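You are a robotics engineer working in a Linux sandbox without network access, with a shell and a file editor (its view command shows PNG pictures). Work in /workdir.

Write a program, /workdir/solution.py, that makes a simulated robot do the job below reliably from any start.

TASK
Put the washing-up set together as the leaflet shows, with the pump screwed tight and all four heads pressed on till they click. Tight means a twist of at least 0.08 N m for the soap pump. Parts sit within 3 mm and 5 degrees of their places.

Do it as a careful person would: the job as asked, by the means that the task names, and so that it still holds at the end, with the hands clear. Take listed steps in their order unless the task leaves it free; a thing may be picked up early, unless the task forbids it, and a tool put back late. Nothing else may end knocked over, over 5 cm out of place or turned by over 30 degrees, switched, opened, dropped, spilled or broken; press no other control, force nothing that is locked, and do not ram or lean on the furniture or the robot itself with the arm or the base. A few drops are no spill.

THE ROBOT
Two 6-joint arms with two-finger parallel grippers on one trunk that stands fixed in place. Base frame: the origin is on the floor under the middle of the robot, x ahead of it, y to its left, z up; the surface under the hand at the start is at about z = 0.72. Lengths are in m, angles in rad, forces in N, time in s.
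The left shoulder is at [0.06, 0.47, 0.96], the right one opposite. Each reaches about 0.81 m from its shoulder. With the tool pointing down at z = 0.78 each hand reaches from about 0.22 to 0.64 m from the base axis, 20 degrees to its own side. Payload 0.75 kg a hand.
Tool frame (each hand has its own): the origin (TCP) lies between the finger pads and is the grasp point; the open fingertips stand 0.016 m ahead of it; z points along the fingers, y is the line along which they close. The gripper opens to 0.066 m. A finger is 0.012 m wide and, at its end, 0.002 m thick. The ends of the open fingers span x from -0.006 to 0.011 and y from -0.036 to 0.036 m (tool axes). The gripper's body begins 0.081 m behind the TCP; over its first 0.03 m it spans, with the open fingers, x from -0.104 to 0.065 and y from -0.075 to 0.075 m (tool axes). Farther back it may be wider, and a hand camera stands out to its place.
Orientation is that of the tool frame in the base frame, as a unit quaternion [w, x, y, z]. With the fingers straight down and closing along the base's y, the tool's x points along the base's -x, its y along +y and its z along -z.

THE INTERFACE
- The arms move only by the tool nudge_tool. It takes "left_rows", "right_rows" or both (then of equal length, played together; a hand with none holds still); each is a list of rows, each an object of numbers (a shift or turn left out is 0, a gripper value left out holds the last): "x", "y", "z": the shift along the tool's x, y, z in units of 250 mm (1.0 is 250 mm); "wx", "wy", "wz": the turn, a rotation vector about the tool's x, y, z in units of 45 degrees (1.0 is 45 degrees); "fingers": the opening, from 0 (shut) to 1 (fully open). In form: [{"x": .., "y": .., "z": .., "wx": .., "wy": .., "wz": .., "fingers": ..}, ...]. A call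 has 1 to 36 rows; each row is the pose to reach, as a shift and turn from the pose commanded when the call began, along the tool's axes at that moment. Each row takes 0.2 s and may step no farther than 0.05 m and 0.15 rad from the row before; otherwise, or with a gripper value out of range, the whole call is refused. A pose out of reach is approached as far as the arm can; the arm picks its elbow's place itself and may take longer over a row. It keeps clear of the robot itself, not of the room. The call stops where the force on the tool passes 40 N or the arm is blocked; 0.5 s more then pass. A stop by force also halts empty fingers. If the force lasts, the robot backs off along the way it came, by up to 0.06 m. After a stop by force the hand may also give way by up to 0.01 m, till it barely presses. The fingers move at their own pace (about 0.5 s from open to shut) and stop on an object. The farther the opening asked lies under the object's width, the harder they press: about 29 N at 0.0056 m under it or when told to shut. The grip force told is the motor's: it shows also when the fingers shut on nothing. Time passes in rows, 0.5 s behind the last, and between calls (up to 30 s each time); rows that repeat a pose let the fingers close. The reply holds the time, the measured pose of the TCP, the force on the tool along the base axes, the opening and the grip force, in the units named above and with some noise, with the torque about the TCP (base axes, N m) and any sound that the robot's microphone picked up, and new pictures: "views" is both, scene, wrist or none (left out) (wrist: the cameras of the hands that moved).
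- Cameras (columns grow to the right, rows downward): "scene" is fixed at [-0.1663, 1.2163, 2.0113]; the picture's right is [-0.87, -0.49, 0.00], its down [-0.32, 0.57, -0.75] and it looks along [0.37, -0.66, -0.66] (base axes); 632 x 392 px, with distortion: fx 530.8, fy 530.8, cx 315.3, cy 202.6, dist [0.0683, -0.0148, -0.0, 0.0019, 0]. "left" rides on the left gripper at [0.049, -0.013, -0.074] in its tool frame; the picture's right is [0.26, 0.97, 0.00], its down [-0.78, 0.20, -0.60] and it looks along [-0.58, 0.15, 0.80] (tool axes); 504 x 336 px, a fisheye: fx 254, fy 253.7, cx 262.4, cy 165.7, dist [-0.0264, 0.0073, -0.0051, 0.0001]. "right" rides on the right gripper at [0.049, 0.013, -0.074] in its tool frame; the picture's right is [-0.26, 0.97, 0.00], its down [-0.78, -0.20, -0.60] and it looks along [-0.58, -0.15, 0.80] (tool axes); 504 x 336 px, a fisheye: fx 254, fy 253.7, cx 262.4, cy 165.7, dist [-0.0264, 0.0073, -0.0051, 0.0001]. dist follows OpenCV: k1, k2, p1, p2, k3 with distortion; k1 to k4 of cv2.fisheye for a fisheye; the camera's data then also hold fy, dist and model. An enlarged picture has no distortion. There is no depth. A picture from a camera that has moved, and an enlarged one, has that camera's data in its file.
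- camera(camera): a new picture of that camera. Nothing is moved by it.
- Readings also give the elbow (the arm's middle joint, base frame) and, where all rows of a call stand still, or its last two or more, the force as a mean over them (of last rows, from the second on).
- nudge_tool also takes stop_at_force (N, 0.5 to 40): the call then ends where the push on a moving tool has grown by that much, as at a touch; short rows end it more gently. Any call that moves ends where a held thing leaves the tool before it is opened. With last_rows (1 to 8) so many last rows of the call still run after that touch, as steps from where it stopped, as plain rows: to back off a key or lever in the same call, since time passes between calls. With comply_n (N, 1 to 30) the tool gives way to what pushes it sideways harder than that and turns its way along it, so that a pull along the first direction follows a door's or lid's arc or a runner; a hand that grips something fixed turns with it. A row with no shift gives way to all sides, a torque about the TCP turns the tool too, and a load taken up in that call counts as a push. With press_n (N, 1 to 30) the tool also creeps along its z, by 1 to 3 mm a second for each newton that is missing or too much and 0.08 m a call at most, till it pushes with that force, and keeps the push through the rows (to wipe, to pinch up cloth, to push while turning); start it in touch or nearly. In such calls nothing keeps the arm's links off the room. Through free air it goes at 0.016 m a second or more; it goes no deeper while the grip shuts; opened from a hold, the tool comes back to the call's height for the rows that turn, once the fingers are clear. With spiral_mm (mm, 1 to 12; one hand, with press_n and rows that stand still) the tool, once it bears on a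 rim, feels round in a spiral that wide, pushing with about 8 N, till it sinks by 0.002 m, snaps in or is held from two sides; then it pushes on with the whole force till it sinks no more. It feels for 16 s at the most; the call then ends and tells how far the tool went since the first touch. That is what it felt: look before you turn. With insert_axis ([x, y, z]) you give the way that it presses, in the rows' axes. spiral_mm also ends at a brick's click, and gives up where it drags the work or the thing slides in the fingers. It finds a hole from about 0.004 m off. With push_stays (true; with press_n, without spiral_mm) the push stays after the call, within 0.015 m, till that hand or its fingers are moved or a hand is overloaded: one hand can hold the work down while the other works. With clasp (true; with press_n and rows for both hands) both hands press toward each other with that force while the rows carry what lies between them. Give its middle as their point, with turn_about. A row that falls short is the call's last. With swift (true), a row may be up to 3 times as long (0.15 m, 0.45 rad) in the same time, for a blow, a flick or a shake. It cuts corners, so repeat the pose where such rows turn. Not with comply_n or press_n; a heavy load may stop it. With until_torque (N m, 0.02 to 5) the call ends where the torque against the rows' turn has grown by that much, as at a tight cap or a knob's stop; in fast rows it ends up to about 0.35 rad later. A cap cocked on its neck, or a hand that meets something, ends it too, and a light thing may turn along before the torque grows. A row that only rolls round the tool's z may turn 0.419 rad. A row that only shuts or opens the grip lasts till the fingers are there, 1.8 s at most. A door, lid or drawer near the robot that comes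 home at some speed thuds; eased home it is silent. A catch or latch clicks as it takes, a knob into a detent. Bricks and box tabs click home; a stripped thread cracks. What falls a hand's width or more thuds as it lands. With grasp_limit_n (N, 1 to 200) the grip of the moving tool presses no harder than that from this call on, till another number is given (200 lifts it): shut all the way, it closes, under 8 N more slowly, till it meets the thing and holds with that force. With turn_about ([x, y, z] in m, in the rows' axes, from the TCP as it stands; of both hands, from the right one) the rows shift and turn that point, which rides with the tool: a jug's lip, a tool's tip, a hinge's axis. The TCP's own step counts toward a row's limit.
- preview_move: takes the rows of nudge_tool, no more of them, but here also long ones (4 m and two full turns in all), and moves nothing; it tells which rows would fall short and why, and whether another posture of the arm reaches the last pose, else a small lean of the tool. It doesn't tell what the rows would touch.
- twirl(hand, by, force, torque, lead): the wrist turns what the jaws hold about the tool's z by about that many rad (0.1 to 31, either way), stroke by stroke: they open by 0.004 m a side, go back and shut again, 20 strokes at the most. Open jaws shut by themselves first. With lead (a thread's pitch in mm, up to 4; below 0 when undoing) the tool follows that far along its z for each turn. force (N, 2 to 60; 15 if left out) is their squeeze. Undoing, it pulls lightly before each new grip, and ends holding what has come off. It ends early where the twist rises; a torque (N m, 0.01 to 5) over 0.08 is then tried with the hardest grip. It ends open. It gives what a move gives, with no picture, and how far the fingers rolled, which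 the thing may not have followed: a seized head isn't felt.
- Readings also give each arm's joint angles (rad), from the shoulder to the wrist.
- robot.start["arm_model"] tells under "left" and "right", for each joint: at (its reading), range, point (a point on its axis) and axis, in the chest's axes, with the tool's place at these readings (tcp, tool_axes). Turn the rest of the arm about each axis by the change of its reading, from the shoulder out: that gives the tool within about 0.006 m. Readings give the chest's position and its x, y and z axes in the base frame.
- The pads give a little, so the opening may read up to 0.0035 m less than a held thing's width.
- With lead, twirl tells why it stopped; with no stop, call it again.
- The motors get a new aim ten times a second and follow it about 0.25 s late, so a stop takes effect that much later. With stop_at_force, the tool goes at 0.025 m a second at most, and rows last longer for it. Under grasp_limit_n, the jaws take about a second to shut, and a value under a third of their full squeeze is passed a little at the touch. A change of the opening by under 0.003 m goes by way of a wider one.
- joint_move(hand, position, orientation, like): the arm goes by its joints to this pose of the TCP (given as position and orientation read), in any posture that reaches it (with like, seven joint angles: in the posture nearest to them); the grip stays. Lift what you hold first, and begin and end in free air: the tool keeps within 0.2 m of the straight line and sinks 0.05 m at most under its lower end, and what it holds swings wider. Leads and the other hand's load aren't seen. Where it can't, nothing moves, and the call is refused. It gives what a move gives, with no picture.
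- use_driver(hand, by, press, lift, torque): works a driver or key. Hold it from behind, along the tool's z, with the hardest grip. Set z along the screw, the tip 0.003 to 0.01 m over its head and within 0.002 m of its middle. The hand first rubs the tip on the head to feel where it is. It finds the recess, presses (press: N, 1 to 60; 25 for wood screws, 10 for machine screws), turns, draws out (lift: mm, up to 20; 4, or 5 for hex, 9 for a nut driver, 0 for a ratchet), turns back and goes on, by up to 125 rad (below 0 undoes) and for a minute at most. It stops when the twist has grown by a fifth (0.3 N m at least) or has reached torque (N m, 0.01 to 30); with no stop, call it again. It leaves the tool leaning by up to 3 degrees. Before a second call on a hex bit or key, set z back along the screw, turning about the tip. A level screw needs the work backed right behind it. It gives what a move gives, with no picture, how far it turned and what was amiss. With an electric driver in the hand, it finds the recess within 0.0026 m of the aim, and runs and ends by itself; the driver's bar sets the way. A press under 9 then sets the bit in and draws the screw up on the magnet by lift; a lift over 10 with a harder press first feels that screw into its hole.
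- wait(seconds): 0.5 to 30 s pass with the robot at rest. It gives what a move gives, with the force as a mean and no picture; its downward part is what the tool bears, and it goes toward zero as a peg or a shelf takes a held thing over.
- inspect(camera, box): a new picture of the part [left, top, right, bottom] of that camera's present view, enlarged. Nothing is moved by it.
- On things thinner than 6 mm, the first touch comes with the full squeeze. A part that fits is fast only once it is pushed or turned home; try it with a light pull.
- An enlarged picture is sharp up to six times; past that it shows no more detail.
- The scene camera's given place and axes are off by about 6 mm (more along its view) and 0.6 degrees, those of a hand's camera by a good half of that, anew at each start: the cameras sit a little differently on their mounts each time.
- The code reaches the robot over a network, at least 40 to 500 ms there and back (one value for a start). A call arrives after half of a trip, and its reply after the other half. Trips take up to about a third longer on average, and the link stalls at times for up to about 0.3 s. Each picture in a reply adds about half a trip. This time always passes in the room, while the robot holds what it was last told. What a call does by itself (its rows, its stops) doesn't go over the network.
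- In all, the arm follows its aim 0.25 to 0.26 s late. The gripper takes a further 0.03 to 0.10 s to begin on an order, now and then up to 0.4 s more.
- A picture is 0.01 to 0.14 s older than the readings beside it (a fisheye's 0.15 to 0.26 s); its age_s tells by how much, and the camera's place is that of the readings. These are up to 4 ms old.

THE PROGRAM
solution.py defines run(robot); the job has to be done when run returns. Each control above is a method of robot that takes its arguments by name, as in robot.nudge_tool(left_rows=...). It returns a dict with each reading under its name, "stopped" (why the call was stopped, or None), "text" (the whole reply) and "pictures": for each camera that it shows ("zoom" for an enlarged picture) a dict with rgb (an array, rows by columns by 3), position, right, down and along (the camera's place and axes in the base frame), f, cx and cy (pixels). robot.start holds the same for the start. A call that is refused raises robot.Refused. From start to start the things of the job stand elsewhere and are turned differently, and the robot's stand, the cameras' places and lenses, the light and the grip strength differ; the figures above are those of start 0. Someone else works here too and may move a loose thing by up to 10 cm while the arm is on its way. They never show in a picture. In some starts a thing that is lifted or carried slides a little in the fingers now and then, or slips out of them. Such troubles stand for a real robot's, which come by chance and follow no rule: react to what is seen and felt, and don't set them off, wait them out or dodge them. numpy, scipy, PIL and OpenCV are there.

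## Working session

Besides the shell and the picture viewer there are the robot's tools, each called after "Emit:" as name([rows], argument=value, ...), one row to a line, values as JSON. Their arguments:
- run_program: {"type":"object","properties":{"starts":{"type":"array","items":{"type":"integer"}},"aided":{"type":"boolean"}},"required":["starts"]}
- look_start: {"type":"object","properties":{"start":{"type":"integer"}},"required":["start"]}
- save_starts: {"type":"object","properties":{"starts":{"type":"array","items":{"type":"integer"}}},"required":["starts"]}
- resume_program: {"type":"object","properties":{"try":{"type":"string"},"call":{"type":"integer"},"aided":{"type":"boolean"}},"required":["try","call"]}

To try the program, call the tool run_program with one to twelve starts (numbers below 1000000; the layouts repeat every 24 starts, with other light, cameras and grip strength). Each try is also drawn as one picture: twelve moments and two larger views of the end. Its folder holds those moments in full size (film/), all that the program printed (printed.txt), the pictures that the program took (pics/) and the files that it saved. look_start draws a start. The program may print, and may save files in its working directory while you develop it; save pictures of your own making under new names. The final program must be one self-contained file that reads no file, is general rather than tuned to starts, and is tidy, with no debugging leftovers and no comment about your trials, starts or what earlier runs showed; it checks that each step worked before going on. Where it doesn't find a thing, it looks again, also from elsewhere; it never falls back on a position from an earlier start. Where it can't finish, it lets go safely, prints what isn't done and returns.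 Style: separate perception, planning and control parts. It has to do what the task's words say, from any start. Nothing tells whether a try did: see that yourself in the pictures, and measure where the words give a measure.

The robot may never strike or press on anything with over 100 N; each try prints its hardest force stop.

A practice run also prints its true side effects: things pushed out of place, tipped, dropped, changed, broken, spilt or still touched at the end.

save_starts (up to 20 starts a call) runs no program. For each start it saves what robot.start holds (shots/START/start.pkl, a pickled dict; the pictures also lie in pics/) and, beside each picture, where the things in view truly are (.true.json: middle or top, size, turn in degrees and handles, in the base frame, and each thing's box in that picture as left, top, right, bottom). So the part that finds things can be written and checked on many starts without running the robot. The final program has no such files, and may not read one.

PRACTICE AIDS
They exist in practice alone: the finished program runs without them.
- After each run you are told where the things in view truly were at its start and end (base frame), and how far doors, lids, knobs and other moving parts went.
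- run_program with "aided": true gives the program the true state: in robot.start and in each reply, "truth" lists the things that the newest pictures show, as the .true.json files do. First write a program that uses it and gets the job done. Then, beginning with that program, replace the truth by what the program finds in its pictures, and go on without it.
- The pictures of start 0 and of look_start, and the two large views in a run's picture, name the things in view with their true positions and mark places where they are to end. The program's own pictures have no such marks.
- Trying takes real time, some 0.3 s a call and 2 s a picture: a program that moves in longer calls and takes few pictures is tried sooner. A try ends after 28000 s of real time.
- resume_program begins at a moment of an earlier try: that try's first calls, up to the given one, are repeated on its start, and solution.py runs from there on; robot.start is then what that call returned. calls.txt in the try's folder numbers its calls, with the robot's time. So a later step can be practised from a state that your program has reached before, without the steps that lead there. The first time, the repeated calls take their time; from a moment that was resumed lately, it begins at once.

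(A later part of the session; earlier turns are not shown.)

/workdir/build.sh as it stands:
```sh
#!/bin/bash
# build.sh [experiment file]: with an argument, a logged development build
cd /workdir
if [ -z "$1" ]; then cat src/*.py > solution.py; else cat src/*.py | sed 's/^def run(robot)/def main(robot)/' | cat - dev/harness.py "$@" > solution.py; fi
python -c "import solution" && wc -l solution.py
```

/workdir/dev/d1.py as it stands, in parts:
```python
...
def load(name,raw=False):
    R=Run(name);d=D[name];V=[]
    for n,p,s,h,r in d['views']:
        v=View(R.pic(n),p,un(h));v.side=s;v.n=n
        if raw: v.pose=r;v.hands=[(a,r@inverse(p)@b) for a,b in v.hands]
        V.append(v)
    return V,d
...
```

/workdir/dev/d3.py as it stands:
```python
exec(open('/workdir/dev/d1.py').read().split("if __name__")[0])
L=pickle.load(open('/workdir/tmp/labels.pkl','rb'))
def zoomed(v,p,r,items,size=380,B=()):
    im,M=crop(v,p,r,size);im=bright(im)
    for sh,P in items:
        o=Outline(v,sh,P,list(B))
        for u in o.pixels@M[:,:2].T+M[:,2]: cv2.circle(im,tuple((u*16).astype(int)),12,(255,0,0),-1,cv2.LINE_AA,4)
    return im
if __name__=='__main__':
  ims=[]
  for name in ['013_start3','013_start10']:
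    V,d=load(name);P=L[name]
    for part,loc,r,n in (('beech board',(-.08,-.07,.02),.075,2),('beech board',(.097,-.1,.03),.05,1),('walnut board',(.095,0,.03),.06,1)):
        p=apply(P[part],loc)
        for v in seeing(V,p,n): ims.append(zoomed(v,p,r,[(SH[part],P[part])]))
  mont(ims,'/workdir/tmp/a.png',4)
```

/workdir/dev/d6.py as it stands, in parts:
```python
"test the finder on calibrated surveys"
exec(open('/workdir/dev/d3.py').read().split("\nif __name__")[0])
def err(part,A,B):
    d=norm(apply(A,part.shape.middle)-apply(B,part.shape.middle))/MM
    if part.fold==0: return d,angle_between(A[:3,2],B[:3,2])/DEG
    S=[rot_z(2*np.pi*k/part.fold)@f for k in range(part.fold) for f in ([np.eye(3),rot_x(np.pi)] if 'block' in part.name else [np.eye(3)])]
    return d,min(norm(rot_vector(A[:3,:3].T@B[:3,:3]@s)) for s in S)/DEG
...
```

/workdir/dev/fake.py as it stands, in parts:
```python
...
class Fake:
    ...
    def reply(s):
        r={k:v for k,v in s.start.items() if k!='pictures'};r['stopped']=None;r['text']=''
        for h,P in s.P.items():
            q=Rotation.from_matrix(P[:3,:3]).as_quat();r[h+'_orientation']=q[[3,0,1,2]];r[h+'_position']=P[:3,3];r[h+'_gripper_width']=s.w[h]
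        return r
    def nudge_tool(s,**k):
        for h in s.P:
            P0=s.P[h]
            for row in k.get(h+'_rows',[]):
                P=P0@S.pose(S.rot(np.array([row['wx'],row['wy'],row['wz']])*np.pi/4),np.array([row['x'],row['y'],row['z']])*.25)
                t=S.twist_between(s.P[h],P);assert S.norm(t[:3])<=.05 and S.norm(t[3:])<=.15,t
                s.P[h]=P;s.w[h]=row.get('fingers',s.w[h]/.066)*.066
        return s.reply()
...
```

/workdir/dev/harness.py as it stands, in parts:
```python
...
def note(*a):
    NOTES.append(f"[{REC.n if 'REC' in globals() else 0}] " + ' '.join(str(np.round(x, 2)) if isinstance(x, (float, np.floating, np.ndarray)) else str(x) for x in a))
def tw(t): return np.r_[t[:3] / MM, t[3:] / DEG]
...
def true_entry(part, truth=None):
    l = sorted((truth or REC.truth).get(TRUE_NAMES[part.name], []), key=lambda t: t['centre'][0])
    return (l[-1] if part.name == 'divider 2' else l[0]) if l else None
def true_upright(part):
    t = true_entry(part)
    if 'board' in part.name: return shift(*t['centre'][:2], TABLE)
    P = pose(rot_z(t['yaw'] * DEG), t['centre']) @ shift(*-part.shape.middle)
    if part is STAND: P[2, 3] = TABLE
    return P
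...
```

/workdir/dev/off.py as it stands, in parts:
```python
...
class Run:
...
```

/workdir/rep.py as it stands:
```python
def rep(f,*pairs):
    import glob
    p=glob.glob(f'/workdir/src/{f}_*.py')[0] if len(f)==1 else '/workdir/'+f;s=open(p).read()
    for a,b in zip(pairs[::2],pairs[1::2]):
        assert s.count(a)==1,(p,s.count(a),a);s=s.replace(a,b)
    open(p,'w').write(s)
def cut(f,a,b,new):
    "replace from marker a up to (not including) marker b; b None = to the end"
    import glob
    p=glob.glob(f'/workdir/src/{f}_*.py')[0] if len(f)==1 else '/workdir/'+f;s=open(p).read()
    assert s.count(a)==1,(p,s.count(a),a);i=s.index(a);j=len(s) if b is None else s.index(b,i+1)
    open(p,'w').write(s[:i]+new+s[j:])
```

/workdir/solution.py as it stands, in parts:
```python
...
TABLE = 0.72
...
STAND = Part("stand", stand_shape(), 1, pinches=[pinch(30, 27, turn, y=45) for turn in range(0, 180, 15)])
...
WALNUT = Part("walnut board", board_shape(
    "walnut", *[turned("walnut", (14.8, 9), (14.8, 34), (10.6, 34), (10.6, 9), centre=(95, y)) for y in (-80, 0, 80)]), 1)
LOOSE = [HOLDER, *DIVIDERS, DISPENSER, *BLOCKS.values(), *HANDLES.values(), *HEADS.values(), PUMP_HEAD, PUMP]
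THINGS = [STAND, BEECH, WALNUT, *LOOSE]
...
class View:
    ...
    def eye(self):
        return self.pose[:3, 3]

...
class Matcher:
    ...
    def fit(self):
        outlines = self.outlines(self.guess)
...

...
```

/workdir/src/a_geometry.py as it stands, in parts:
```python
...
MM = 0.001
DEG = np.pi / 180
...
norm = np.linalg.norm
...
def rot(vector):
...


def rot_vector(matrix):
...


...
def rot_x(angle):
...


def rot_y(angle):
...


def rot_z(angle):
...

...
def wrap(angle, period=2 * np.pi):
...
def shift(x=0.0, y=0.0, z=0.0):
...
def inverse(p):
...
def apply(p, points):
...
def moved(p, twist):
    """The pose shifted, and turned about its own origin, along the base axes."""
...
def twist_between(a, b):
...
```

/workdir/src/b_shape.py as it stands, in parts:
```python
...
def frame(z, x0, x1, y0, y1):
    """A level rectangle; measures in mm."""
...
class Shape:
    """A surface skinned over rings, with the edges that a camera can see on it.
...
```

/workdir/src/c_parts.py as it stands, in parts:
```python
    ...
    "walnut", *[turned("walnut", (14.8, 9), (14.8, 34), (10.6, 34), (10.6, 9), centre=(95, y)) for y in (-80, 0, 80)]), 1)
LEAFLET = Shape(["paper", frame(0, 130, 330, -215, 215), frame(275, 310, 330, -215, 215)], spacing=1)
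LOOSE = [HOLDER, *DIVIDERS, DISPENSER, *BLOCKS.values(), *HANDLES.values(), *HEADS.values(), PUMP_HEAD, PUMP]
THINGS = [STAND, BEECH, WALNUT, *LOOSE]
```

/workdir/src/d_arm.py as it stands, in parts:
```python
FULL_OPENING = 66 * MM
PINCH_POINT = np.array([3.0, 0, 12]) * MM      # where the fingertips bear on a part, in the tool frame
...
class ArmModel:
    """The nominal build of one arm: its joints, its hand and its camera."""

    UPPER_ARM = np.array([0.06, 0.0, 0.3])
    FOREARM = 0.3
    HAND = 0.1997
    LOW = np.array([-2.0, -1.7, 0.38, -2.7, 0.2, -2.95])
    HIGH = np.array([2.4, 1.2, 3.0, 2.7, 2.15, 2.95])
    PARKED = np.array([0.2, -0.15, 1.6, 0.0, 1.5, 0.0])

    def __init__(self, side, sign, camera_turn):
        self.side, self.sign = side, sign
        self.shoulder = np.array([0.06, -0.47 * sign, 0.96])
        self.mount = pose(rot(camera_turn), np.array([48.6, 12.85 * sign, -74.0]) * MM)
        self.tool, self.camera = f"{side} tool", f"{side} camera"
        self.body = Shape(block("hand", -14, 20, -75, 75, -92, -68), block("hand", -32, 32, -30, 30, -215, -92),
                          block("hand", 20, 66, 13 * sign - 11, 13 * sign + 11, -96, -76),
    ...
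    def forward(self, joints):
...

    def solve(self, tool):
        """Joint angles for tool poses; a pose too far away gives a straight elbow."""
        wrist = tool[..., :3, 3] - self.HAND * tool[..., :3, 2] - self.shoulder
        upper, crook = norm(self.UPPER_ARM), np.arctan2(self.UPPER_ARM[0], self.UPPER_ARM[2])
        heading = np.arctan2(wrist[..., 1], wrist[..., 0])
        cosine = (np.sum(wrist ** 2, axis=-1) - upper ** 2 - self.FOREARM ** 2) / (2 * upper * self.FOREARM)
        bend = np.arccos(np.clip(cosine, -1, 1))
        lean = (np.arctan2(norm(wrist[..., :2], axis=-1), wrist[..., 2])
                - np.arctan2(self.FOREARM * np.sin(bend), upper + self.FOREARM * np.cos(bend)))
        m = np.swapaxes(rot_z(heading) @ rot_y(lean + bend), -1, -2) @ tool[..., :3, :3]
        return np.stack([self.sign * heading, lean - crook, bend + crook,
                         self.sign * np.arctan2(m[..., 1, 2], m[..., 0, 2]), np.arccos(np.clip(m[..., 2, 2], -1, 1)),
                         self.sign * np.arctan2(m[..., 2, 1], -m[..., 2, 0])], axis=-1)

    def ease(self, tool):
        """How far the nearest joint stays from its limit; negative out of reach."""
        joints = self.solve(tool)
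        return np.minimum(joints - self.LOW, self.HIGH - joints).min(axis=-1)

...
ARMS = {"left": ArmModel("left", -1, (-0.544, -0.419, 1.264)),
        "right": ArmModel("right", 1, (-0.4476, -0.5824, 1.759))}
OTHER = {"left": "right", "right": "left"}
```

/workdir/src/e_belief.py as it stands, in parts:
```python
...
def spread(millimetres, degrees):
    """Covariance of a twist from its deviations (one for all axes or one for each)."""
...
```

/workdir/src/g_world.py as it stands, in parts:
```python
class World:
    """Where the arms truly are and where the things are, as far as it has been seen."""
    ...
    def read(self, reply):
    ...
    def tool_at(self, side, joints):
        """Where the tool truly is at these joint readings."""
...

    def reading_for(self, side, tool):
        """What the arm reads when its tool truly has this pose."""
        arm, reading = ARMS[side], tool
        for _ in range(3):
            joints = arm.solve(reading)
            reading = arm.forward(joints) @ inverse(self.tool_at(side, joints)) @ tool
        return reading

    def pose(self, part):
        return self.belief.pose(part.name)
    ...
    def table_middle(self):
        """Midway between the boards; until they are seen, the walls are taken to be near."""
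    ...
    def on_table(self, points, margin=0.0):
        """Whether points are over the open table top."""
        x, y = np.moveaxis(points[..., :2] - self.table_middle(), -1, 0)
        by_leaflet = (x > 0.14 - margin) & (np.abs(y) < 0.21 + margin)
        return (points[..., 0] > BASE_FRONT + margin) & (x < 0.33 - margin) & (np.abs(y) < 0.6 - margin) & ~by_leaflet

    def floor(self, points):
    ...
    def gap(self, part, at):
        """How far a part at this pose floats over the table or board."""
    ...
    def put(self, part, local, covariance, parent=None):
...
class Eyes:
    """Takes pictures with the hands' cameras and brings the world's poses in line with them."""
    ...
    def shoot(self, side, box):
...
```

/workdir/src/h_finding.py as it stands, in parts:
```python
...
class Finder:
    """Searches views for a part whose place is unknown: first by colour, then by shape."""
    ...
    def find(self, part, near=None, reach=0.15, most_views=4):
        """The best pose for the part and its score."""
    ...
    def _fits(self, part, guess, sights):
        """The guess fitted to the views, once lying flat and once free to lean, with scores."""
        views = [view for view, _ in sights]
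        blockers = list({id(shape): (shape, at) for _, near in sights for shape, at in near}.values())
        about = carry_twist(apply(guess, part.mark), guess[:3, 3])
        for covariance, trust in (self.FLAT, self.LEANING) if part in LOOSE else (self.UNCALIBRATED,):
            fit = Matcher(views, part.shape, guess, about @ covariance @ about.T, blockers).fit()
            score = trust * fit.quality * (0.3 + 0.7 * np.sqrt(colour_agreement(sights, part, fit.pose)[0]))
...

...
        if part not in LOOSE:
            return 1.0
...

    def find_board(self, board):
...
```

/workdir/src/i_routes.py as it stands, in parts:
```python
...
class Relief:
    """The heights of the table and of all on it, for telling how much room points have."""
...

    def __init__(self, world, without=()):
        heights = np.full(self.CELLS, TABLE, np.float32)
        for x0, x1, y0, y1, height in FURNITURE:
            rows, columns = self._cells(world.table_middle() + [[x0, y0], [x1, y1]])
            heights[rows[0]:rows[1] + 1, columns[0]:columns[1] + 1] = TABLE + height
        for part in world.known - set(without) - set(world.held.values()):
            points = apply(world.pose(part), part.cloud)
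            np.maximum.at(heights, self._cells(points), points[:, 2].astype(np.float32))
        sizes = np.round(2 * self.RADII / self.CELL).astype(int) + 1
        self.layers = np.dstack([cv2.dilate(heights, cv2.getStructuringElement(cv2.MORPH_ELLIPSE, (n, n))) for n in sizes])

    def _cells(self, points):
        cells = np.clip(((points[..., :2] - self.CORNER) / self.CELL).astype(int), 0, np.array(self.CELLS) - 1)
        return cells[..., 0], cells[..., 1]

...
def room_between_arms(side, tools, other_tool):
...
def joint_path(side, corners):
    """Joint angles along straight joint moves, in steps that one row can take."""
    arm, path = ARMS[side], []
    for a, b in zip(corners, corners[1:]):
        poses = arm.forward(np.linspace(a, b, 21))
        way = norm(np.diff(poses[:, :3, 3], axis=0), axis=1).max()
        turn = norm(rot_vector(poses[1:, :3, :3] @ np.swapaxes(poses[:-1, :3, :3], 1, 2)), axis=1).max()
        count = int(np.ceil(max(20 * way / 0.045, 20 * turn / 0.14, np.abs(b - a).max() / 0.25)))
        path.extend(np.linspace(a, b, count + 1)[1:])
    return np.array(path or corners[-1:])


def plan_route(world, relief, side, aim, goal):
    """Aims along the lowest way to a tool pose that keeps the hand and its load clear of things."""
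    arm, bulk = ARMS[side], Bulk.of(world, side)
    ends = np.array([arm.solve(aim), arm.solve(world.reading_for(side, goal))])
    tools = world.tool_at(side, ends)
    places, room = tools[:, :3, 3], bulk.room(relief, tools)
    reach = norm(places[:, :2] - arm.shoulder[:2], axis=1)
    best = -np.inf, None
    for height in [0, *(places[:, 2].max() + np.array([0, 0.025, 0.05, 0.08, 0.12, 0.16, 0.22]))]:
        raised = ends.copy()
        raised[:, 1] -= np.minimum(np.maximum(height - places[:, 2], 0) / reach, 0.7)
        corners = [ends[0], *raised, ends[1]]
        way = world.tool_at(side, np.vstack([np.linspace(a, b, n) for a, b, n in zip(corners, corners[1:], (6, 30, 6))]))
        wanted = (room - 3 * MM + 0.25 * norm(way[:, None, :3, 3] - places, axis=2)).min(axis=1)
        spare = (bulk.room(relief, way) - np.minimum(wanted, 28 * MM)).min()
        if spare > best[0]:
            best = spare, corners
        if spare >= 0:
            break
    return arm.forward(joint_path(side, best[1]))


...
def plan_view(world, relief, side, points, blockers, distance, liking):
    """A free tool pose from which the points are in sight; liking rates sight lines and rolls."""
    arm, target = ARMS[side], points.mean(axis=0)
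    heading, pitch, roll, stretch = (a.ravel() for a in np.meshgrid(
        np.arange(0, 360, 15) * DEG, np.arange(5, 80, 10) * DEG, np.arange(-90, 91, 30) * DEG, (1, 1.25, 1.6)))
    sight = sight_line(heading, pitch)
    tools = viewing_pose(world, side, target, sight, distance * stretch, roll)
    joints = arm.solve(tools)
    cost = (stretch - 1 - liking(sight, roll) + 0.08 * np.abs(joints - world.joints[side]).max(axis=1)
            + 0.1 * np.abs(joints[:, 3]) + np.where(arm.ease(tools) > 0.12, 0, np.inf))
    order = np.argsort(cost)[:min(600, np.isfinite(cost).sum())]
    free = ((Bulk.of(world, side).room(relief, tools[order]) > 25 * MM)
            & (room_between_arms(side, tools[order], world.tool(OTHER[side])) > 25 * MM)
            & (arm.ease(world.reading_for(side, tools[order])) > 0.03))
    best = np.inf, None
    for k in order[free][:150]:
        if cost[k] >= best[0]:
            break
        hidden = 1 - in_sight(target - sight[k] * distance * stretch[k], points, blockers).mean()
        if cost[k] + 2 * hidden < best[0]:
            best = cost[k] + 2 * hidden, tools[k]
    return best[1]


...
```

View /workdir/tmp/a.png

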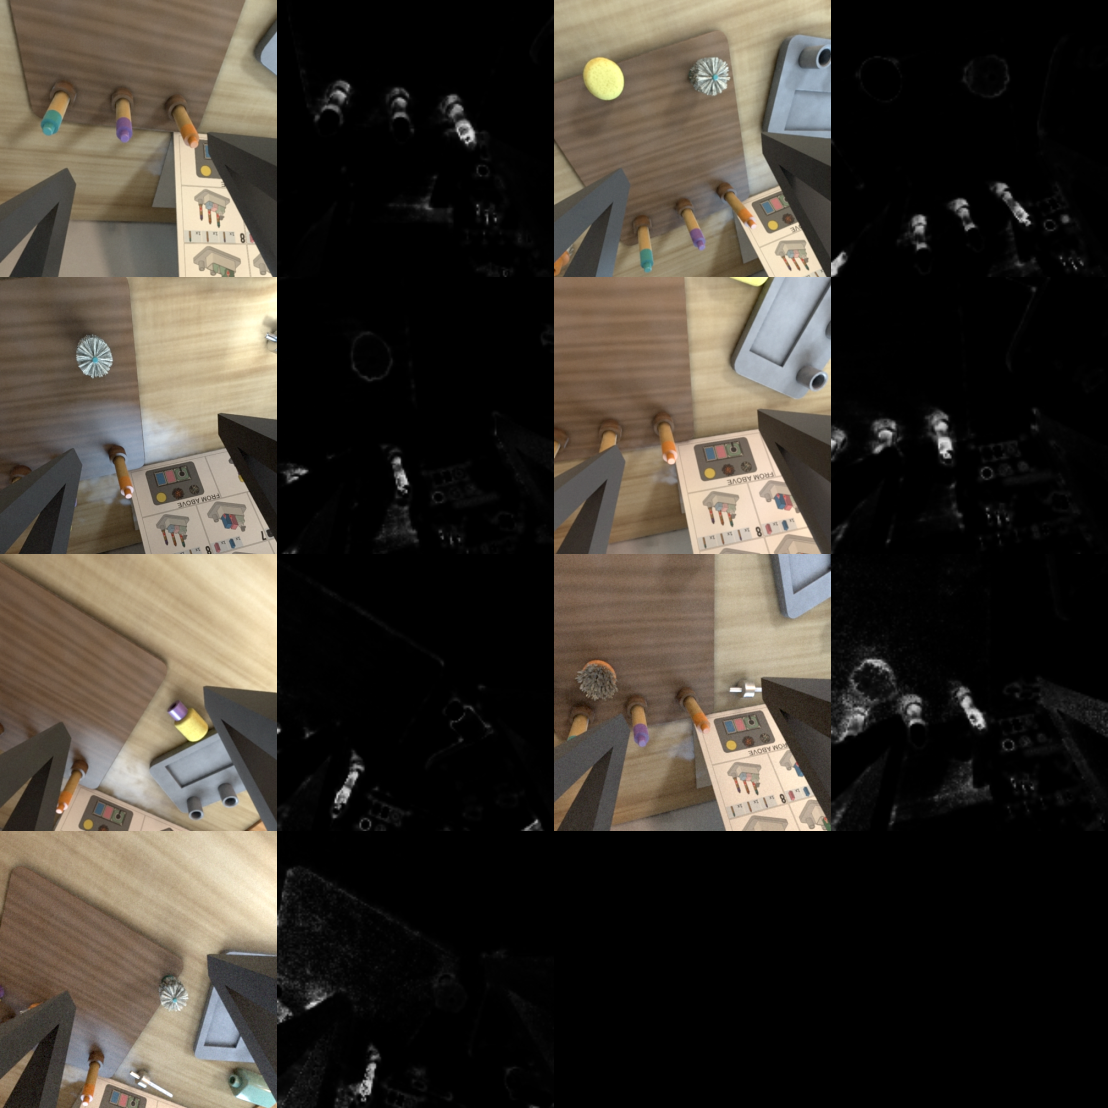

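```bash
cd /workdir && python - <<'EOF'
from rep import *
rep('h','''        if WALNUT in world.known:
            covers.append((LEAFLET, shift(*world.table_middle(), TABLE)))
''','','''            yield fit.pose, score / (1 + (part in LOOSE) * (self.world.gap(part, fit.pose) / 0.02) ** 2)
''','''            yield fit.pose, score * self._plausibility(part, fit.pose)

    def _plausibility(self, part, at):
        """A loose part neither floats nor sinks in, and does not share its place with another."""
        if part not in LOOSE:
            return 1.0
        world, middle = self.world, apply(at, part.shape.middle)
        alone = all(norm(world.middle(other) - middle) > 15 * MM for other in world.known & set(LOOSE) - {part})
        return alone / (1 + (world.gap(part, at) / 0.02) ** 2)
''')
EOF
python dev/d6.py 0 v > tmp/o1.txt & python dev/d6.py 1 v; wait; cat tmp/o1.txt
cat > dev/d7.py <<'EOF'
"stand from raw views"
exec(open('/workdir/dev/d6.py').read().split("\nif __name__")[0])
for name in D:
    V,d=load(name,True);out=[]
    for side in ARMS:
        w=World(Run(name).calls[0][2]);TR.clear();t=time.time();at,sc=Finder(w,[v for v in V if v.side==side]).find(STAND,most_views=1)
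        out.append((round(time.time()-t,1),[(*[round(x) for x in err(STAND,r[0],d['stand'])],round(float(r[1]),2)) for r,c in sorted(TR,key=lambda r:-r[0][1])[:2]]))
    print(name,out)
EOF
python dev/d7.py
```

```text
1 21 s 55/25 46/18 65/49 79/46 73/0 58/0 57/0 51/44 70/0 70/0 73/0 69/0 71/42 75/0 61/44 58/0
3 25 s 49/29 45/20 62/49 74/22 57/0 54/52 52/31 52/42 66/0 66/0 72/0 70/0 72/0 72/68 65/59 64/0
7 29 s 51/30 49/23 62/47 71/0 67/0 59/0 51/26 59/50 74/0 75/21 73/49 74/19 70/43 83/0 54/50 70/0
holder 5.2 [(3, 179, 0.43, 0.78), (1, 0, 0.42, 0.78), (13, 180, 0.35, 0.78), (12, 5, 0.33, 0.78), (49, 83, 0.19, 0.54), (48, 70, 0.17, 0.54)]
orange handle 3.3 [(11, 1, 0.34, 0.61), (209, 90, 0.34, 0.5), (257, 90, 0.31, 0.57), (209, 90, 0.31, 0.46), (213, 90, 0.3, 0.46), (239, 90, 0.28, 0.5)]
9 23 s 45/33 44/22 62/44 83/0 67/0 56/0 46/32 !!holder(2,179)42/43 69/0 64/0 77/0 !!orange handle(10,0)0/34 69/0 69/0 64/53 58/0
13 34 s 53/32 40/14 63/45 78/0 62/0 48/46 46/29 44/31 63/0 66/0 77/0 66/18 67/47 81/0 47/44 65/0
18 24 s 59/29 44/14 65/44 74/0 63/41 57/0 50/32 54/45 71/0 73/16 68/55 75/0 73/0 78/0 64/55 55/0
0 26 s 53/22 41/13 56/18 76/0 67/0 53/47 47/33 51/49 69/0 71/0 74/0 68/23 75/35 79/0 63/49 56/0
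2 34 s 39/29 46/20 50/45 71/0 65/0 60/49 49/28 57/44 72/0 73/0 84/0 66/22 71/0 57/0 53/46 62/0
4 31 s 46/32 47/15 65/0 71/0 69/0 55/24 55/31 48/37 69/0 67/0 71/0 62/0 69/38 73/0 54/46 57/0
8 27 s 56/26 41/15 67/55 75/38 77/0 51/48 48/48 55/51 73/0 68/0 77/0 65/23 72/43 80/0 60/49 62/0
10 28 s 62/36 50/17 60/49 73/0 75/0 58/0 55/39 54/45 67/0 70/0 79/0 71/0 70/43 78/0 59/48 60/0
17 28 s 49/29 48/22 59/44 71/0 71/0 57/0 55/22 57/48 68/0 70/0 70/0 67/22 69/0 59/26 51/50 63/0
19 31 s 52/27 46/18 62/49 65/0 67/0 55/52 52/35 59/0 70/0 71/0 77/0 66/21 75/0 67/0 51/50 61/0
012_start0 [(0.4, [(16, 2, 0.65)]), (0.4, [(4, 2, 0.59)])]
013_start1 [(0.5, [(12, 2, 0.69), (12, 179, 0.36)]), (0.4, [(13, 4, 0.64)])]
013_start2 [(1.5, [(56, 92, 0.28), (53, 80, 0.24)]), (0.5, [(24, 4, 0.66), (24, 178, 0.36)])]
013_start3 [(0.5, [(11, 3, 0.68), (5, 177, 0.3)]), (0.4, [(6, 1, 0.63), (26, 25, 0.22)])]
013_start4 [(1.3, [(4, 1, 0.62), (44, 90, 0.27)]), (0.5, [(11, 3, 0.57), (40, 87, 0.24)])]
013_start7 [(0.4, [(21, 3, 0.64), (22, 179, 0.31)]), (0.4, [(4, 3, 0.67)])]
013_start8 [(0.4, [(13, 2, 0.66)]), (0.5, [(37, 6, 0.65), (38, 177, 0.37)])]
013_start9 [(0.4, [(14, 3, 0.65), (14, 179, 0.37)]), (0.4, [(25, 3, 0.6)])]
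013_start10 [(0.4, [(18, 2, 0.62), (21, 179, 0.32)]), (0.4, [(15, 7, 0.69), (19, 175, 0.32)])]
013_start13 [(0.5, [(24, 4, 0.66), (22, 177, 0.33)]), (0.5, [(22, 3, 0.74), (31, 178, 0.38)])]
013_start17 [(0.5, [(30, 3, 0.72), (30, 178, 0.33)]), (0.4, [(33, 4, 0.63)])]
013_start18 [(0.4, [(8, 2, 0.61)]), (0.5, [(30, 3, 0.69), (20, 94, 0.2)])]
013_start19 [(0.4, [(12, 4, 0.64)]), (0.4, [(22, 3, 0.66)])]
```

```bash
cd /workdir && sed -i '/self.coarse = /d' src/h_finding.py && cat > dev/k1.py <<'EOF'
exec(open('/workdir/dev/off.py').read())
def jac(arm,q):
    T=arm.forward(q);return np.stack([twist_between(T,arm.forward(q+1e-5*e))/1e-5 for e in np.eye(6)],1)
def data(name):
    R=Run(name);w=World(R.calls[0][2]);A=dict(w.readings);out={s:[] for s in ARMS}
    for n,(nm,kw,r) in R.calls.items():
        if nm!='nudge_tool': continue
        if r['stopped'] or 'out of reach' in r['text']: break
        w.read(r)
        for s,arm in ARMS.items():
            if s+'_rows' in kw:
                x=kw[s+'_rows'][-1];A[s]=A[s]@pose(rot(np.array([x['wx'],x['wy'],x['wz']])*np.pi/4),np.array([x['x'],x['y'],x['z']])*.25)
                q=w.joints[s];out[s].append((wrap(arm.solve(A[s])-q),jac(arm,q).T@np.r_[r[s+'_wrist_force'],r[s+'_moment']],q))
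    return {s:np.array(v) for s,v in out.items()}
if __name__=='__main__':
  ims=[]
  for name in ['013_start1','013_start3','013_start8','013_start10','014_start0']:
    for s,d in data(name).items():
        if len(d)<8: continue
        print(name,s[0],' | '.join('K%4.0f r%.2f %5.2f..%5.2f z%5.2f'%(p[0],np.corrcoef(d[:,0,j],d[:,1,j])[0,1],d[:,0,j].min()/DEG,d[:,0,j].max()/DEG,-p[1]/p[0]/DEG) for j in range(6) for p in [np.polyfit(d[:,0,j],d[:,1,j],1)]))
EOF
python dev/k1.py; python - <<'EOF'
import json,numpy as np
for k in range(20):
    T=json.load(open(f'/workdir/shots/{k}/pics/000_scene.true.json'))['things']
    for c in ('left','right'): T+=json.load(open(f'/workdir/shots/{k}/pics/000_{c}.true.json'))['things']
    N={t['name']:t for t in T};s=N['stone sink stand']
    print(k,s['centre'][:2],s['yaw'],'|',[(n.split()[0]+n.split()[-1][0],t['centre'][:2]) for n,t in N.items() if t['centre'][0]<s['centre'][0]+.02 and abs(t['centre'][1])<.2 and t is not s and 'board' not in n and 'divider' not in n],'|',[N[n]['tilt'] if n in N else None for n in ('orange pot brush head','teal bottle brush head','purple sponge head')],N['beech drying board']['centre'][:2])
EOF
```

```text
013_start1 l K -55 r-0.43 -0.26.. 0.95 z 0.41 | K  21 r0.28 -1.06.. 0.83 z-1.38 | K-330 r-0.80 -1.01.. 0.53 z-0.28 | K -13 r-0.44 -1.37.. 0.24 z-1.01 | K  77 r0.22 -0.75.. 0.68 z-0.25 | K  -3 r-0.55 -0.41.. 1.15 z 0.26
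013_start1 r K -13 r-0.08 -0.30.. 0.38 z-0.45 | K  41 r0.50 -1.35.. 0.39 z-1.33 | K-252 r-0.78 -1.02.. 1.23 z 0.15 | K  -7 r-0.27 -0.99.. 0.43 z 0.07 | K 137 r0.32 -0.62.. 0.42 z-0.27 | K  -2 r-0.50 -0.70.. 0.92 z 0.02
013_start3 l K  47 r0.32 -0.11.. 1.12 z 0.50 | K   0 r0.00 -2.01.. 1.04 z-170.45 | K -48 r-0.26 -1.76.. 2.62 z 0.71 | K  -7 r-0.31 -1.18.. 0.17 z-0.48 | K -88 r-0.32 -1.28.. 0.84 z 0.20 | K  -3 r-0.51 -0.23.. 1.06 z 0.16
013_start3 r K  27 r0.13 -0.24.. 0.56 z 0.44 | K  -3 r-0.03 -1.14.. 0.90 z 7.12 | K -77 r-0.38 -1.80.. 1.78 z-0.12 | K  -6 r-0.19 -1.26..-0.01 z-0.30 | K -50 r-0.16 -1.12.. 0.59 z 0.38 | K  -2 r-0.39 -0.44.. 0.99 z 0.17
013_start8 l K -15 r-0.08 -0.25.. 0.43 z-0.65 | K -11 r-0.13 -1.70.. 0.55 z 2.05 | K-193 r-0.62 -0.75.. 1.09 z-0.14 | K  -2 r-0.09 -1.18.. 0.62 z-2.33 | K 110 r0.29 -0.58.. 0.66 z 0.01 | K   1 r0.09 -0.41.. 0.64 z 0.26
013_start8 r K  -0 r-0.00 -0.23.. 0.48 z-38.10 | K   8 r0.21 -1.18.. 1.17 z-5.14 | K-165 r-0.62 -1.72.. 0.65 z-0.19 | K  -4 r-0.12 -1.26.. 0.19 z-0.10 | K  32 r0.07 -0.49.. 0.44 z-0.04 | K  -4 r-0.58 -0.53.. 0.91 z-0.01
013_start10 l K  11 r0.09 -0.22.. 0.74 z 0.44 | K -32 r-0.26 -1.05.. 0.65 z 0.11 | K -21 r-0.09 -0.60.. 1.94 z 1.22 | K   3 r0.09 -1.07.. 0.27 z-1.11 | K-152 r-0.56 -1.24.. 0.58 z 0.05 | K  -2 r-0.37 -0.49.. 1.03 z 0.10
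013_start10 r K -16 r-0.08 -0.39.. 0.33 z-0.50 | K  26 r0.28 -1.09.. 0.45 z-1.70 | K -84 r-0.23 -0.62.. 1.23 z 0.58 | K  -2 r-0.08 -1.07.. 0.55 z 0.47 | K-188 r-0.53 -0.86.. 0.49 z 0.07 | K  -4 r-0.44 -0.61.. 0.60 z 0.02
014_start0 r K  17 r0.15 -0.29.. 0.45 z 0.99 | K  27 r0.33 -0.98.. 0.52 z-2.30 | K-333 r-0.72 -0.80.. 0.39 z-0.04 | K   4 r0.27 -1.18.. 0.34 z-0.64 | K  28 r0.08 -0.64.. 0.49 z-0.31 | K   1 r0.25 -0.65.. 0.80 z 0.76
0 [0.373, 0.003] 129.0 | [] | [0, 0, 91] [0.6, 0.295]
1 [0.36, -0.04] -4.0 | [] | [0, 0, 0] [0.55, 0.195]Traceback (most recent call last):
  File "<stdin>", line 6, in <module>
KeyError: 'beech drying board'
```

```bash
cd /workdir && python - <<'EOF'
import json,numpy as np
for k in range(20):
    T=json.load(open(f'/workdir/shots/{k}/pics/000_scene.true.json'))['things']
    for c in ('left','right'): T+=json.load(open(f'/workdir/shots/{k}/pics/000_{c}.true.json'))['things']
    N={t['name']:t for t in T};s=N['stone sink stand']
    print(k,s['centre'][:2],s['yaw'],'|',[(n.split()[0]+n.split()[-1][0],t['centre'][:2]) for n,t in N.items() if t['centre'][0]<s['centre'][0]+.02 and abs(t['centre'][1])<.2 and t is not s and 'board' not in n and 'divider' not in n],'|',[N[n]['tilt'] if n in N else None for n in ('orange pot brush head','teal bottle brush head','purple sponge head')],N.get('beech drying board',{}).get('centre'))
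EOF
python - <<'EOF'
from rep import *
rep('d','''    def solve(self, tool):''','''    def jacobian(self, joints, point=np.zeros(3)):
        """How a point that rides with the tool moves with each joint."""
        tools = self.forward(joints + 1e-5 * np.eye(7, 6)) @ shift(*point)
        return (tools[:6, :3, 3] - tools[6, :3, 3]).T / 1e-5

    def solve(self, tool):''','''    PARKED = ''','''    STIFFNESS = np.array([200, 400, 400, 100, 100, 30])      # N m per rad
    PARKED = ''')
cut('i','    def __init__(self, world, without=()):','    def _cells','''    def __init__(self, world, without=()):
        heights = np.full(self.CELLS, TABLE, np.float32)
        x, y = (self.CORNER[k] + self.CELL * np.arange(self.CELLS[k]) for k in (0, 1))
        heights[x < BASE_FRONT] = BASE_TOP
        x, y = x - world.table_middle()[0], y - world.table_middle()[1]
        heights[:, np.abs(y) < LEAFLET_HALF_WIDTH] += np.clip(LEAFLET_SLOPE * (x - LEAFLET_FOOT), 0, 0.28)[:, None]
        heights[x > TABLE_BACK] = heights[:, y < -TABLE_HALF_WIDTH] = TABLE + 1
        for part in world.known - set(without) - set(world.held.values()):
            points = apply(world.pose(part), part.cloud)
            np.maximum.at(heights, self._cells(points), points[:, 2].astype(np.float32))
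        sizes = np.round(2 * self.RADII / self.CELL).astype(int) + 1
        self.layers = np.dstack([cv2.dilate(heights, cv2.getStructuringElement(cv2.MORPH_ELLIPSE, (n, n))) for n in sizes])

''')
cut('c','WALLS = ','LOOKS =','''TABLE_BACK, TABLE_HALF_WIDTH = 0.33, 0.6        # from midway between the boards, as is the leaflet
LEAFLET_FOOT, LEAFLET_HALF_WIDTH, LEAFLET_SLOPE = 0.132, 0.215, 1.6
BASE_FRONT, BASE_TOP = 0.19, 0.835              # the robot's own base
''')
rep('c','''LEAFLET = Shape(["paper", frame(0, 130, 330, -215, 215), frame(275, 310, 330, -215, 215)], spacing=1)
''','')
rep('g','''        by_leaflet = (x > 0.14 - margin) & (np.abs(y) < 0.21 + margin)
        return (points[..., 0] > BASE_FRONT + margin) & (x < 0.33 - margin) & (np.abs(y) < 0.6 - margin) & ~by_leaflet
''','''        by_leaflet = (x > LEAFLET_FOOT + 8 * MM - margin) & (np.abs(y) < LEAFLET_HALF_WIDTH + margin)
        return ((points[..., 0] > BASE_FRONT + margin) & (x < TABLE_BACK - margin)
                & (np.abs(y) < TABLE_HALF_WIDTH - margin) & ~by_leaflet)
''')
rep('i','''def plan_route(world, relief, side, aim, goal):
    """Aims along the lowest way to a tool pose that keeps the hand and its load clear of things."""''','''def plan_route(world, relief, side, goal):
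    """Joint angles along the lowest way to a tool pose that keeps the hand and its load clear of things."""''',
'[arm.solve(aim), arm.solve(world.reading_for(side, goal))]','[world.joints[side], world.joints_for(side, goal)]','return arm.forward(joint_path(side, best[1]))','return joint_path(side, best[1])','20 * way / 0.045, 20 * turn / 0.14','20 * way / 0.044, 20 * turn / 0.135',
'(arm.ease(world.reading_for(side, tools[order])) > 0.03)','(arm.ease(world.joints_for(side, tools[order])) > 0.03)','arm.ease(tools) > 0.12','arm.ease(joints) > 0.12')
rep('d','''    def ease(self, tool):
        """How far the nearest joint stays from its limit; negative out of reach."""
        joints = self.solve(tool)
''','''    def ease(self, joints):
        """How far the nearest joint stays from its limit; negative out of reach."""
''')
rep('g','''    def reading_for(self, side, tool):
        """What the arm reads when its tool truly has this pose."""''','''    def joints_for(self, side, tool):
        """What the joints read when the tool truly has this pose."""''','''        return reading

''','''        return arm.solve(reading)

''')
EOF
cat > src/k_motion.py <<'EOF'


# ======================================================================================
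# Control: moving the arms
# ======================================================================================

class Trouble(Exception):
    """A step did not go as planned."""


class Servo:
    """Turns wanted joint angles into aims. A soft joint sags, and friction holds it back."""

    FRICTION = np.array([0.08, 0.55, 0.25, 0.06, 0.13, 0.1]) * DEG
    REVERSAL_GAIN = 6

    def __init__(self, joints):
        self.sag = np.array([0.1, -0.4, 0.0, -0.3, -0.2, 0.1]) * DEG
        self.restart(joints)

    def restart(self, joints):
        """The robot has set its aim to where the arm is."""
        self.wanted = self.aim = joints
        self.lead, self.push = np.zeros((2, 6))

    def aim_for(self, joints):
        self.lead = np.clip(self.lead + self.REVERSAL_GAIN * (joints - self.wanted), -self.FRICTION, self.FRICTION)
        self.wanted = joints
        return joints + self.sag + self.lead + self.push

    def learn(self, joints):
        """The present aim has brought the joints here."""
        self.sag = np.clip(self.sag + wrap(self.wanted - joints), -4 * DEG, 4 * DEG)
        self.wanted = joints


class Motion:
    """Moves the tools to true poses."""

    ROWS = 36

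    def __init__(self, robot, world):
        self.robot, self.world = robot, world
        self.reply = robot.start
        self.servos = {side: Servo(world.joints[side]) for side in ARMS}

    def take(self, reply):
        self.reply = reply
        self.world.read(reply)

    def _aims(self, side, path):
        """Aims for a path of joint angles, with steps that are too long for a row divided."""
        servo = self.servos[side]
        aims = [servo.aim]
        for joints in path:
            aim = servo.aim_for(joints)
            step = twist_between(*ARMS[side].forward([aims[-1], aim]))
            aims.extend(np.linspace(aims[-1], aim, int(max(norm(step[:3]) / 0.048, norm(step[3:]) / 0.145)) + 2)[1:])
        return aims[1:]

    def _rows(self, side, aims, opening):
        arm, rows = ARMS[side], []
        for step in inverse(arm.forward(self.servos[side].aim)) @ arm.forward(aims):
            values = np.r_[step[:3, 3] / 0.25, rot_vector(step[:3, :3]) / (45 * DEG)]
            rows.append(dict(zip(("x", "y", "z", "wx", "wy", "wz"), values.tolist())))
            if opening is not None:
                rows[-1]["fingers"] = float(np.clip(opening / FULL_OPENING, 0, 1))
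        return rows

    def play(self, paths, opening=None, **options):
        """Send each arm along its path of joint angles."""
        paths = {side: self._aims(side, path) for side, path in paths.items()}
        count = max(len(path) for path in paths.values())
        for first in range(0, count, self.ROWS):
            rows = range(first, min(first + self.ROWS, count))
            aims = {side: [path[min(k, len(path) - 1)] for k in rows] for side, path in paths.items()}
            self.take(self.robot.nudge_tool(**options, **{f"{s}_rows": self._rows(s, aims[s], opening) for s in aims}))
            cut_short = self.reply["stopped"]
            for side, servo in ((side, self.servos[side]) for side in aims):
                servo.aim = aims[side][-1]
                if self.reply["stopped"] or f"{side} hand out of reach" in self.reply["text"]:
                    servo.restart(self.world.joints[side])
                    cut_short = cut_short or "out of reach"
            if cut_short:
                raise Trouble(f"a move ended early: {cut_short}")

    def travel(self, goals, opening=None):
        """Bring tools to their goals through free air; an empty hand that is in the way gives way."""
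        world = self.world
        relief = Relief(world)
        paths = {side: plan_route(world, relief, side, goal) for side, goal in goals.items()}
        for side, path in paths.items():
            other = OTHER[side]
            if other not in goals and other not in world.held and \
                    room_between_arms(side, world.tool_at(side, path), world.tool(other)).min() < 10 * MM:
                self.park(other)
        self.play({side: [*path, path[-1]] for side, path in paths.items()}, opening)
        for side in goals:
            self.learn(side)

    def park(self, *sides):
        relief = Relief(self.world)
        self.play({side: plan_route(self.world, relief, side, ARMS[side].forward(ARMS[side].PARKED)) for side in sides})

    def learn(self, side, apart_from=np.zeros(3), point=np.zeros(3)):
        """Put the tool's miss down to sag, apart from a point's miss along a direction."""
        world, servo = self.world, self.servos[side]
        tool = world.tool(side)
        miss = apply(world.tool_at(side, servo.wanted), point) - apply(tool, point)
        servo.learn(world.joints_for(side, shift(*apart_from * (miss @ apart_from)) @ tool))

    def line(self, side, goal, pace=15 * MM, opening=None, **options):
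        """Move a tool straight to a pose, by at most pace in each row."""
        start = self.world.tool_at(side, self.servos[side].wanted)
        way = twist_between(start, goal)
        count = int(max(norm(way[:3]) / pace, norm(way[3:]) / 0.1)) + 1
        tools = np.array([moved(start, way * k / count) for k in range(1, count + 1)])
        self.play({side: self.world.joints_for(side, tools)}, opening, **options)

    def grip(self, side, opening, rows=3, **options):
        self.play({side: [self.servos[side].wanted] * rows}, opening, **options)

    def miss(self, side, goal, point):
        """The way from a point that rides with the tool to where the goal pose has it."""
        return apply(goal, point) - apply(self.world.tool(side), point)

    def settle(self, side, goal, point, axis, within, rounds=6):
        """In free air, correct the tool till a point on it is close to its goal, above all across the axis."""
        for _ in range(rounds):
            self.learn(side)
            miss = self.miss(side, goal, point)
            if norm(miss - 0.7 * axis * (miss @ axis)) < within and \
                    norm(twist_between(self.world.tool(side), goal)[3:]) < within / 0.06:
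                return
            self.line(side, goal)
        self.learn(side)
EOF
cat > dev/x3.py <<'EOF'
def down(side, p, roll=0, tilt=0, lean=0):
    o = np.array(p) - ARMS[side].shoulder
    return pose(rot_z(np.arctan2(o[1], o[0])) @ rot_x(lean*DEG) @ rot_y(np.pi - tilt * DEG) @ rot_z(roll * DEG), p) @ shift(*-PINCH_POINT)
def main(robot):
    w = World(robot.start); e = Eyes(robot, w); m = Motion(robot, w)
    for p in THINGS:
        if true_entry(p): w.put(p, true_upright(p), spread(3, 2))
    m.park('left', 'right')
    s = 'left'
    for p, roll, tilt, lean in (((.36, .03, .9), 0, 10, 0), ((.38, -.02, .92), 40, 25, 15), ((.5, .3, .9), -60, 0, 0)):
        G = down(s, p, roll, tilt, lean); m.travel({s: shift(z=.07) @ G}); note('travel', m.miss(s, shift(z=.07) @ G, PINCH_POINT) / MM, w.joints[s])
        for z in (50, 50, 50, 50, 45, 40, 35, 25, 15, 5, 3, 1, 0, 0, 20, 20):
            g = shift(z=z * MM) @ G; m.line(s, g); note(z, tw(twist_between(w.tool(s), g)), (m.servos[s].wanted - w.joints[s]) / DEG, m.servos[s].lead / Servo.FRICTION); m.learn(s)
    PR = []
    for p, tilt, lean in (((.3, .5, .724), 0, 0), ((.27, .1, .724), 0, 0), ((.33, .5, .724), 0, 35), ((.36, .53, .724), 35, 0)):
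        G = down(s, p, 0, tilt, lean); m.travel({s: shift(z=.03) @ G}, 0); m.line(s, shift(z=.015) @ G); m.learn(s)
        try:
          for z in (10, 5, 0, -5, -10, -15, -20, -25):
            m.line(s, shift(z=z * MM) @ G); r = m.reply; PR.append((p, z, m.servos[s].aim, w.joints[s], r[s + '_wrist_force'], r[s + '_moment']))
            note('press', z, r[s + '_wrist_force'], r[s + '_moment'], (m.servos[s].aim - w.joints[s]) / DEG, tw(twist_between(w.tool(s), G)))
            if norm(r[s + '_wrist_force']) > 28: break
        except Trouble as t: note(t)
        m.line(s, shift(z=.04) @ G)
    pickle.dump(PR, open('press.pkl', 'wb'))
    # hands facing each other
    for gap in (.1, .04, .01, -.01):
        L = pose(np.array([[0, 1, 0], [0, 0, -1], [-1, 0, 0]]) @ rot_z(.4), (.36, gap / 2, 1)) @ shift(z=-.016); R = pose(np.array([[0, -1, 0], [0, 0, 1], [-1, 0, 0]]) @ rot_z(1.17), (.36, -gap / 2, 1)) @ shift(z=-.016)
        note(ARMS['left'].solve(L), ARMS['right'].solve(R))
        try: m.travel({'left': L, 'right': R}, FULL_OPENING)
        except Trouble as t: note(t)
        note(gap, w.tool('left')[:3, 3] / MM, w.tool('right')[:3, 3] / MM); e.shoot('left', e.WIDE)
EOF
./build.sh dev/x3.py && python dev/fake.py 1
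```

```text
0 [0.373, 0.003] 129.0 | [] | [0, 0, 91] [0.6, 0.295, 0.749]
1 [0.36, -0.04] -4.0 | [] | [0, 0, 0] [0.55, 0.195, 0.749]
2 [0.539, -0.121] 70.0 | [] | [180, 0, 0] None
3 [0.547, -0.008] -54.0 | [('greend', [0.293, 0.174]), ('tealh', [0.381, -0.135])] | [0, 0, 0] [0.55, 0.295, 0.749]
4 [0.548, -0.111] 90.0 | [('pinkb', [0.426, -0.067]), ('purpleh', [0.347, -0.056])] | [0, 90, 0] None
5 [0.562, -0.031] -66.0 | [('greend', [0.358, 0.101]), ('pinkb', [0.364, 0.181]), ('soapp', [0.37, 0.03]), ('pumph', [0.544, 0.135]), ('tealh', [0.348, -0.076])] | [0, 0, 0] None
6 [0.524, -0.054] 1.0 | [('pinkb', [0.321, 0.162]), ('soapp', [0.499, 0.148]), ('pumph', [0.465, 0.086]), ('purpleh', [0.371, -0.041])] | [0, 0, 0] [0.55, 0.295, 0.749]
7 [0.419, -0.053] -25.0 | [('greend', [0.328, 0.106])] | [0, 0, 180] [0.55, 0.245, 0.749]
8 [0.402, -0.087] -96.0 | [] | [0, 0, 0] [0.6, 0.245, 0.749]
9 [0.474, -0.071] 6.0 | [('greend', [0.354, 0.128]), ('pumph', [0.428, 0.06])] | [0, 0, 0] None
10 [0.531, -0.003] -3.0 | [('greend', [0.49, 0.09]), ('blueb', [0.295, 0.169])] | [0, 0, 0] None
11 [0.542, -0.017] 77.0 | [('pinkb', [0.34, 0.017]), ('blueb', [0.412, 0.088])] | [0, 0, 0] None
12 [0.453, -0.134] -81.0 | [('pinkb', [0.327, 0.189]), ('soapp', [0.415, 0.13]), ('pumph', [0.442, 0.068])] | [0, 0, 0] [0.6, 0.195, 0.749]
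13 [0.547, 0.01] 93.0 | [('blueb', [0.416, 0.098]), ('soapp', [0.347, 0.123]), ('purpleh', [0.383, -0.132])] | [0, 90, 0] None
14 [0.41, -0.148] -12.0 | [('blueb', [0.351, 0.141])] | [0, 0, 0] None
15 [0.532, 0.007] -94.0 | [('pumph', [0.409, 0.047]), ('tealh', [0.347, -0.072])] | [0, 0, 0] [0.55, 0.295, 0.749]
16 [0.527, -0.003] -136.0 | [] | [0, 0, 0] [0.55, 0.295, 0.749]
17 [0.52, -0.062] -26.0 | [('whiteh', [0.357, 0.167]), ('pumph', [0.492, 0.095]), ('purpleh', [0.464, -0.162])] | [180, 0, 91] None
18 [0.45, 0.012] -89.0 | [('orangeh', [0.388, -0.158])] | [0, 90, 91] [0.55, 0.295, 0.749]
19 [0.432, -0.04] 24.0 | [('pinkb', [0.296, 0.161]), ('tealh', [0.45, -0.185])] | [0, 0, 0] [0.55, 0.295, 0.749]
1567 solution.py
calls 104 real 2 in calls 0 cpu 3
```

Emit:
run_program(starts=[1], aided=true)

```text
start 1: the program ran to its end; ended at 97 s after 75 calls; force stops 0; side effects: none; picture: runs/015_start1/film.png
truly, at the start (base frame, m): stone sink stand middle [0.36, -0.04, 0.748], turned -4.0 degrees; white sponge holder middle [0.699, 0.277, 0.759], turned 176.0 degrees; green divider middle [0.443, 0.125, 0.768], turned -90.0 degrees; green divider middle [0.502, 0.125, 0.768], turned -90.0 degrees; green soap dispenser middle [0.545, 0.24, 0.779], turned -23.0 degrees; pink sponge block middle [0.529, -0.007, 0.762], turned -120.0 degrees; blue scouring block middle [0.559, 0.382, 0.734], turned -103.0 degrees; teal tipped brush handle middle [0.645, -0.485, 0.784], turned -90.0 degrees; orange tipped brush handle middle [0.645, -0.325, 0.784], turned -90.0 degrees; purple tipped brush handle middle [0.645, -0.405, 0.784], turned -90.0 degrees; soap pump middle [0.665, 0.136, 0.743], turned -176.0 degrees; pump head middle [0.576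, 0.154, 0.739], turned -113.0 degrees; teal bottle brush head middle [0.743, -0.418, 0.755], turned -105.0 degrees; orange pot brush head middle [0.491, -0.17, 0.745], turned -38.0 degrees; purple sponge head middle [0.639, -0.095, 0.753], turned 39.0 degrees; beech drying board middle [0.55, 0.195, 0.749], turned -90.0 degrees
truly, at the end (base frame, m): stone sink stand middle [0.36, -0.04, 0.748], turned -4.0 degrees; white sponge holder middle [0.699, 0.277, 0.759], turned 176.0 degrees; green divider middle [0.443, 0.125, 0.768], turned -90.0 degrees; green divider middle [0.502, 0.125, 0.768], turned -90.0 degrees; green soap dispenser middle [0.545, 0.24, 0.779], turned -23.0 degrees; pink sponge block middle [0.529, -0.007, 0.762], turned -120.0 degrees; blue scouring block middle [0.559, 0.382, 0.734], turned -103.0 degrees; teal tipped brush handle middle [0.645, -0.485, 0.784], turned -90.0 degrees; orange tipped brush handle middle [0.645, -0.325, 0.784], turned -90.0 degrees; purple tipped brush handle middle [0.645, -0.405, 0.784], turned -90.0 degrees; soap pump middle [0.665, 0.136, 0.743], turned -176.0 degrees; pump head middle [0.576, 0.154, 0.739], turned -113.0 degrees; teal bottle brush head middle [0.743, -0.418, 0.755], turned -105.0 degrees; orange pot brush head middle [0.491, -0.17, 0.745], turned -38.0 degrees; purple sponge head middle [0.639, -0.095, 0.753], turned 39.0 degrees; wooden tray middle [0.45, 0.748, 0.737], turned -90.0 degrees
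C)
         ~~~~^^^^^
  File "solution.py", line 1552, in main
    G = down(s, p, 0, tilt, lean); m.travel({s: shift(z=.03) @ G}, 0); m.line(s, shift(z=.015) @ G); m.learn(s)
                                   ~~~~~~~~^^^^^^^^^^^^^^^^^^^^^^^^^^
  File "solution.py", line 1439, in travel
    self.play({side: [*path, path[-1]] for side, path in paths.items()}, opening)
    ~~~~~~~~~^^^^^^^^^^^^^^^^^^^^^^^^^^^^^^^^^^^^^^^^^^^^^^^^^^^^^^^^^^^^^^^^^^^^
  File "solution.py", line 1427, in play
    raise Trouble(f"a move ended early: {cut_short}")
<run_path>.Trouble: a move ended early: out of reach

calls 75 real 47 in calls 45 cpu 2
```

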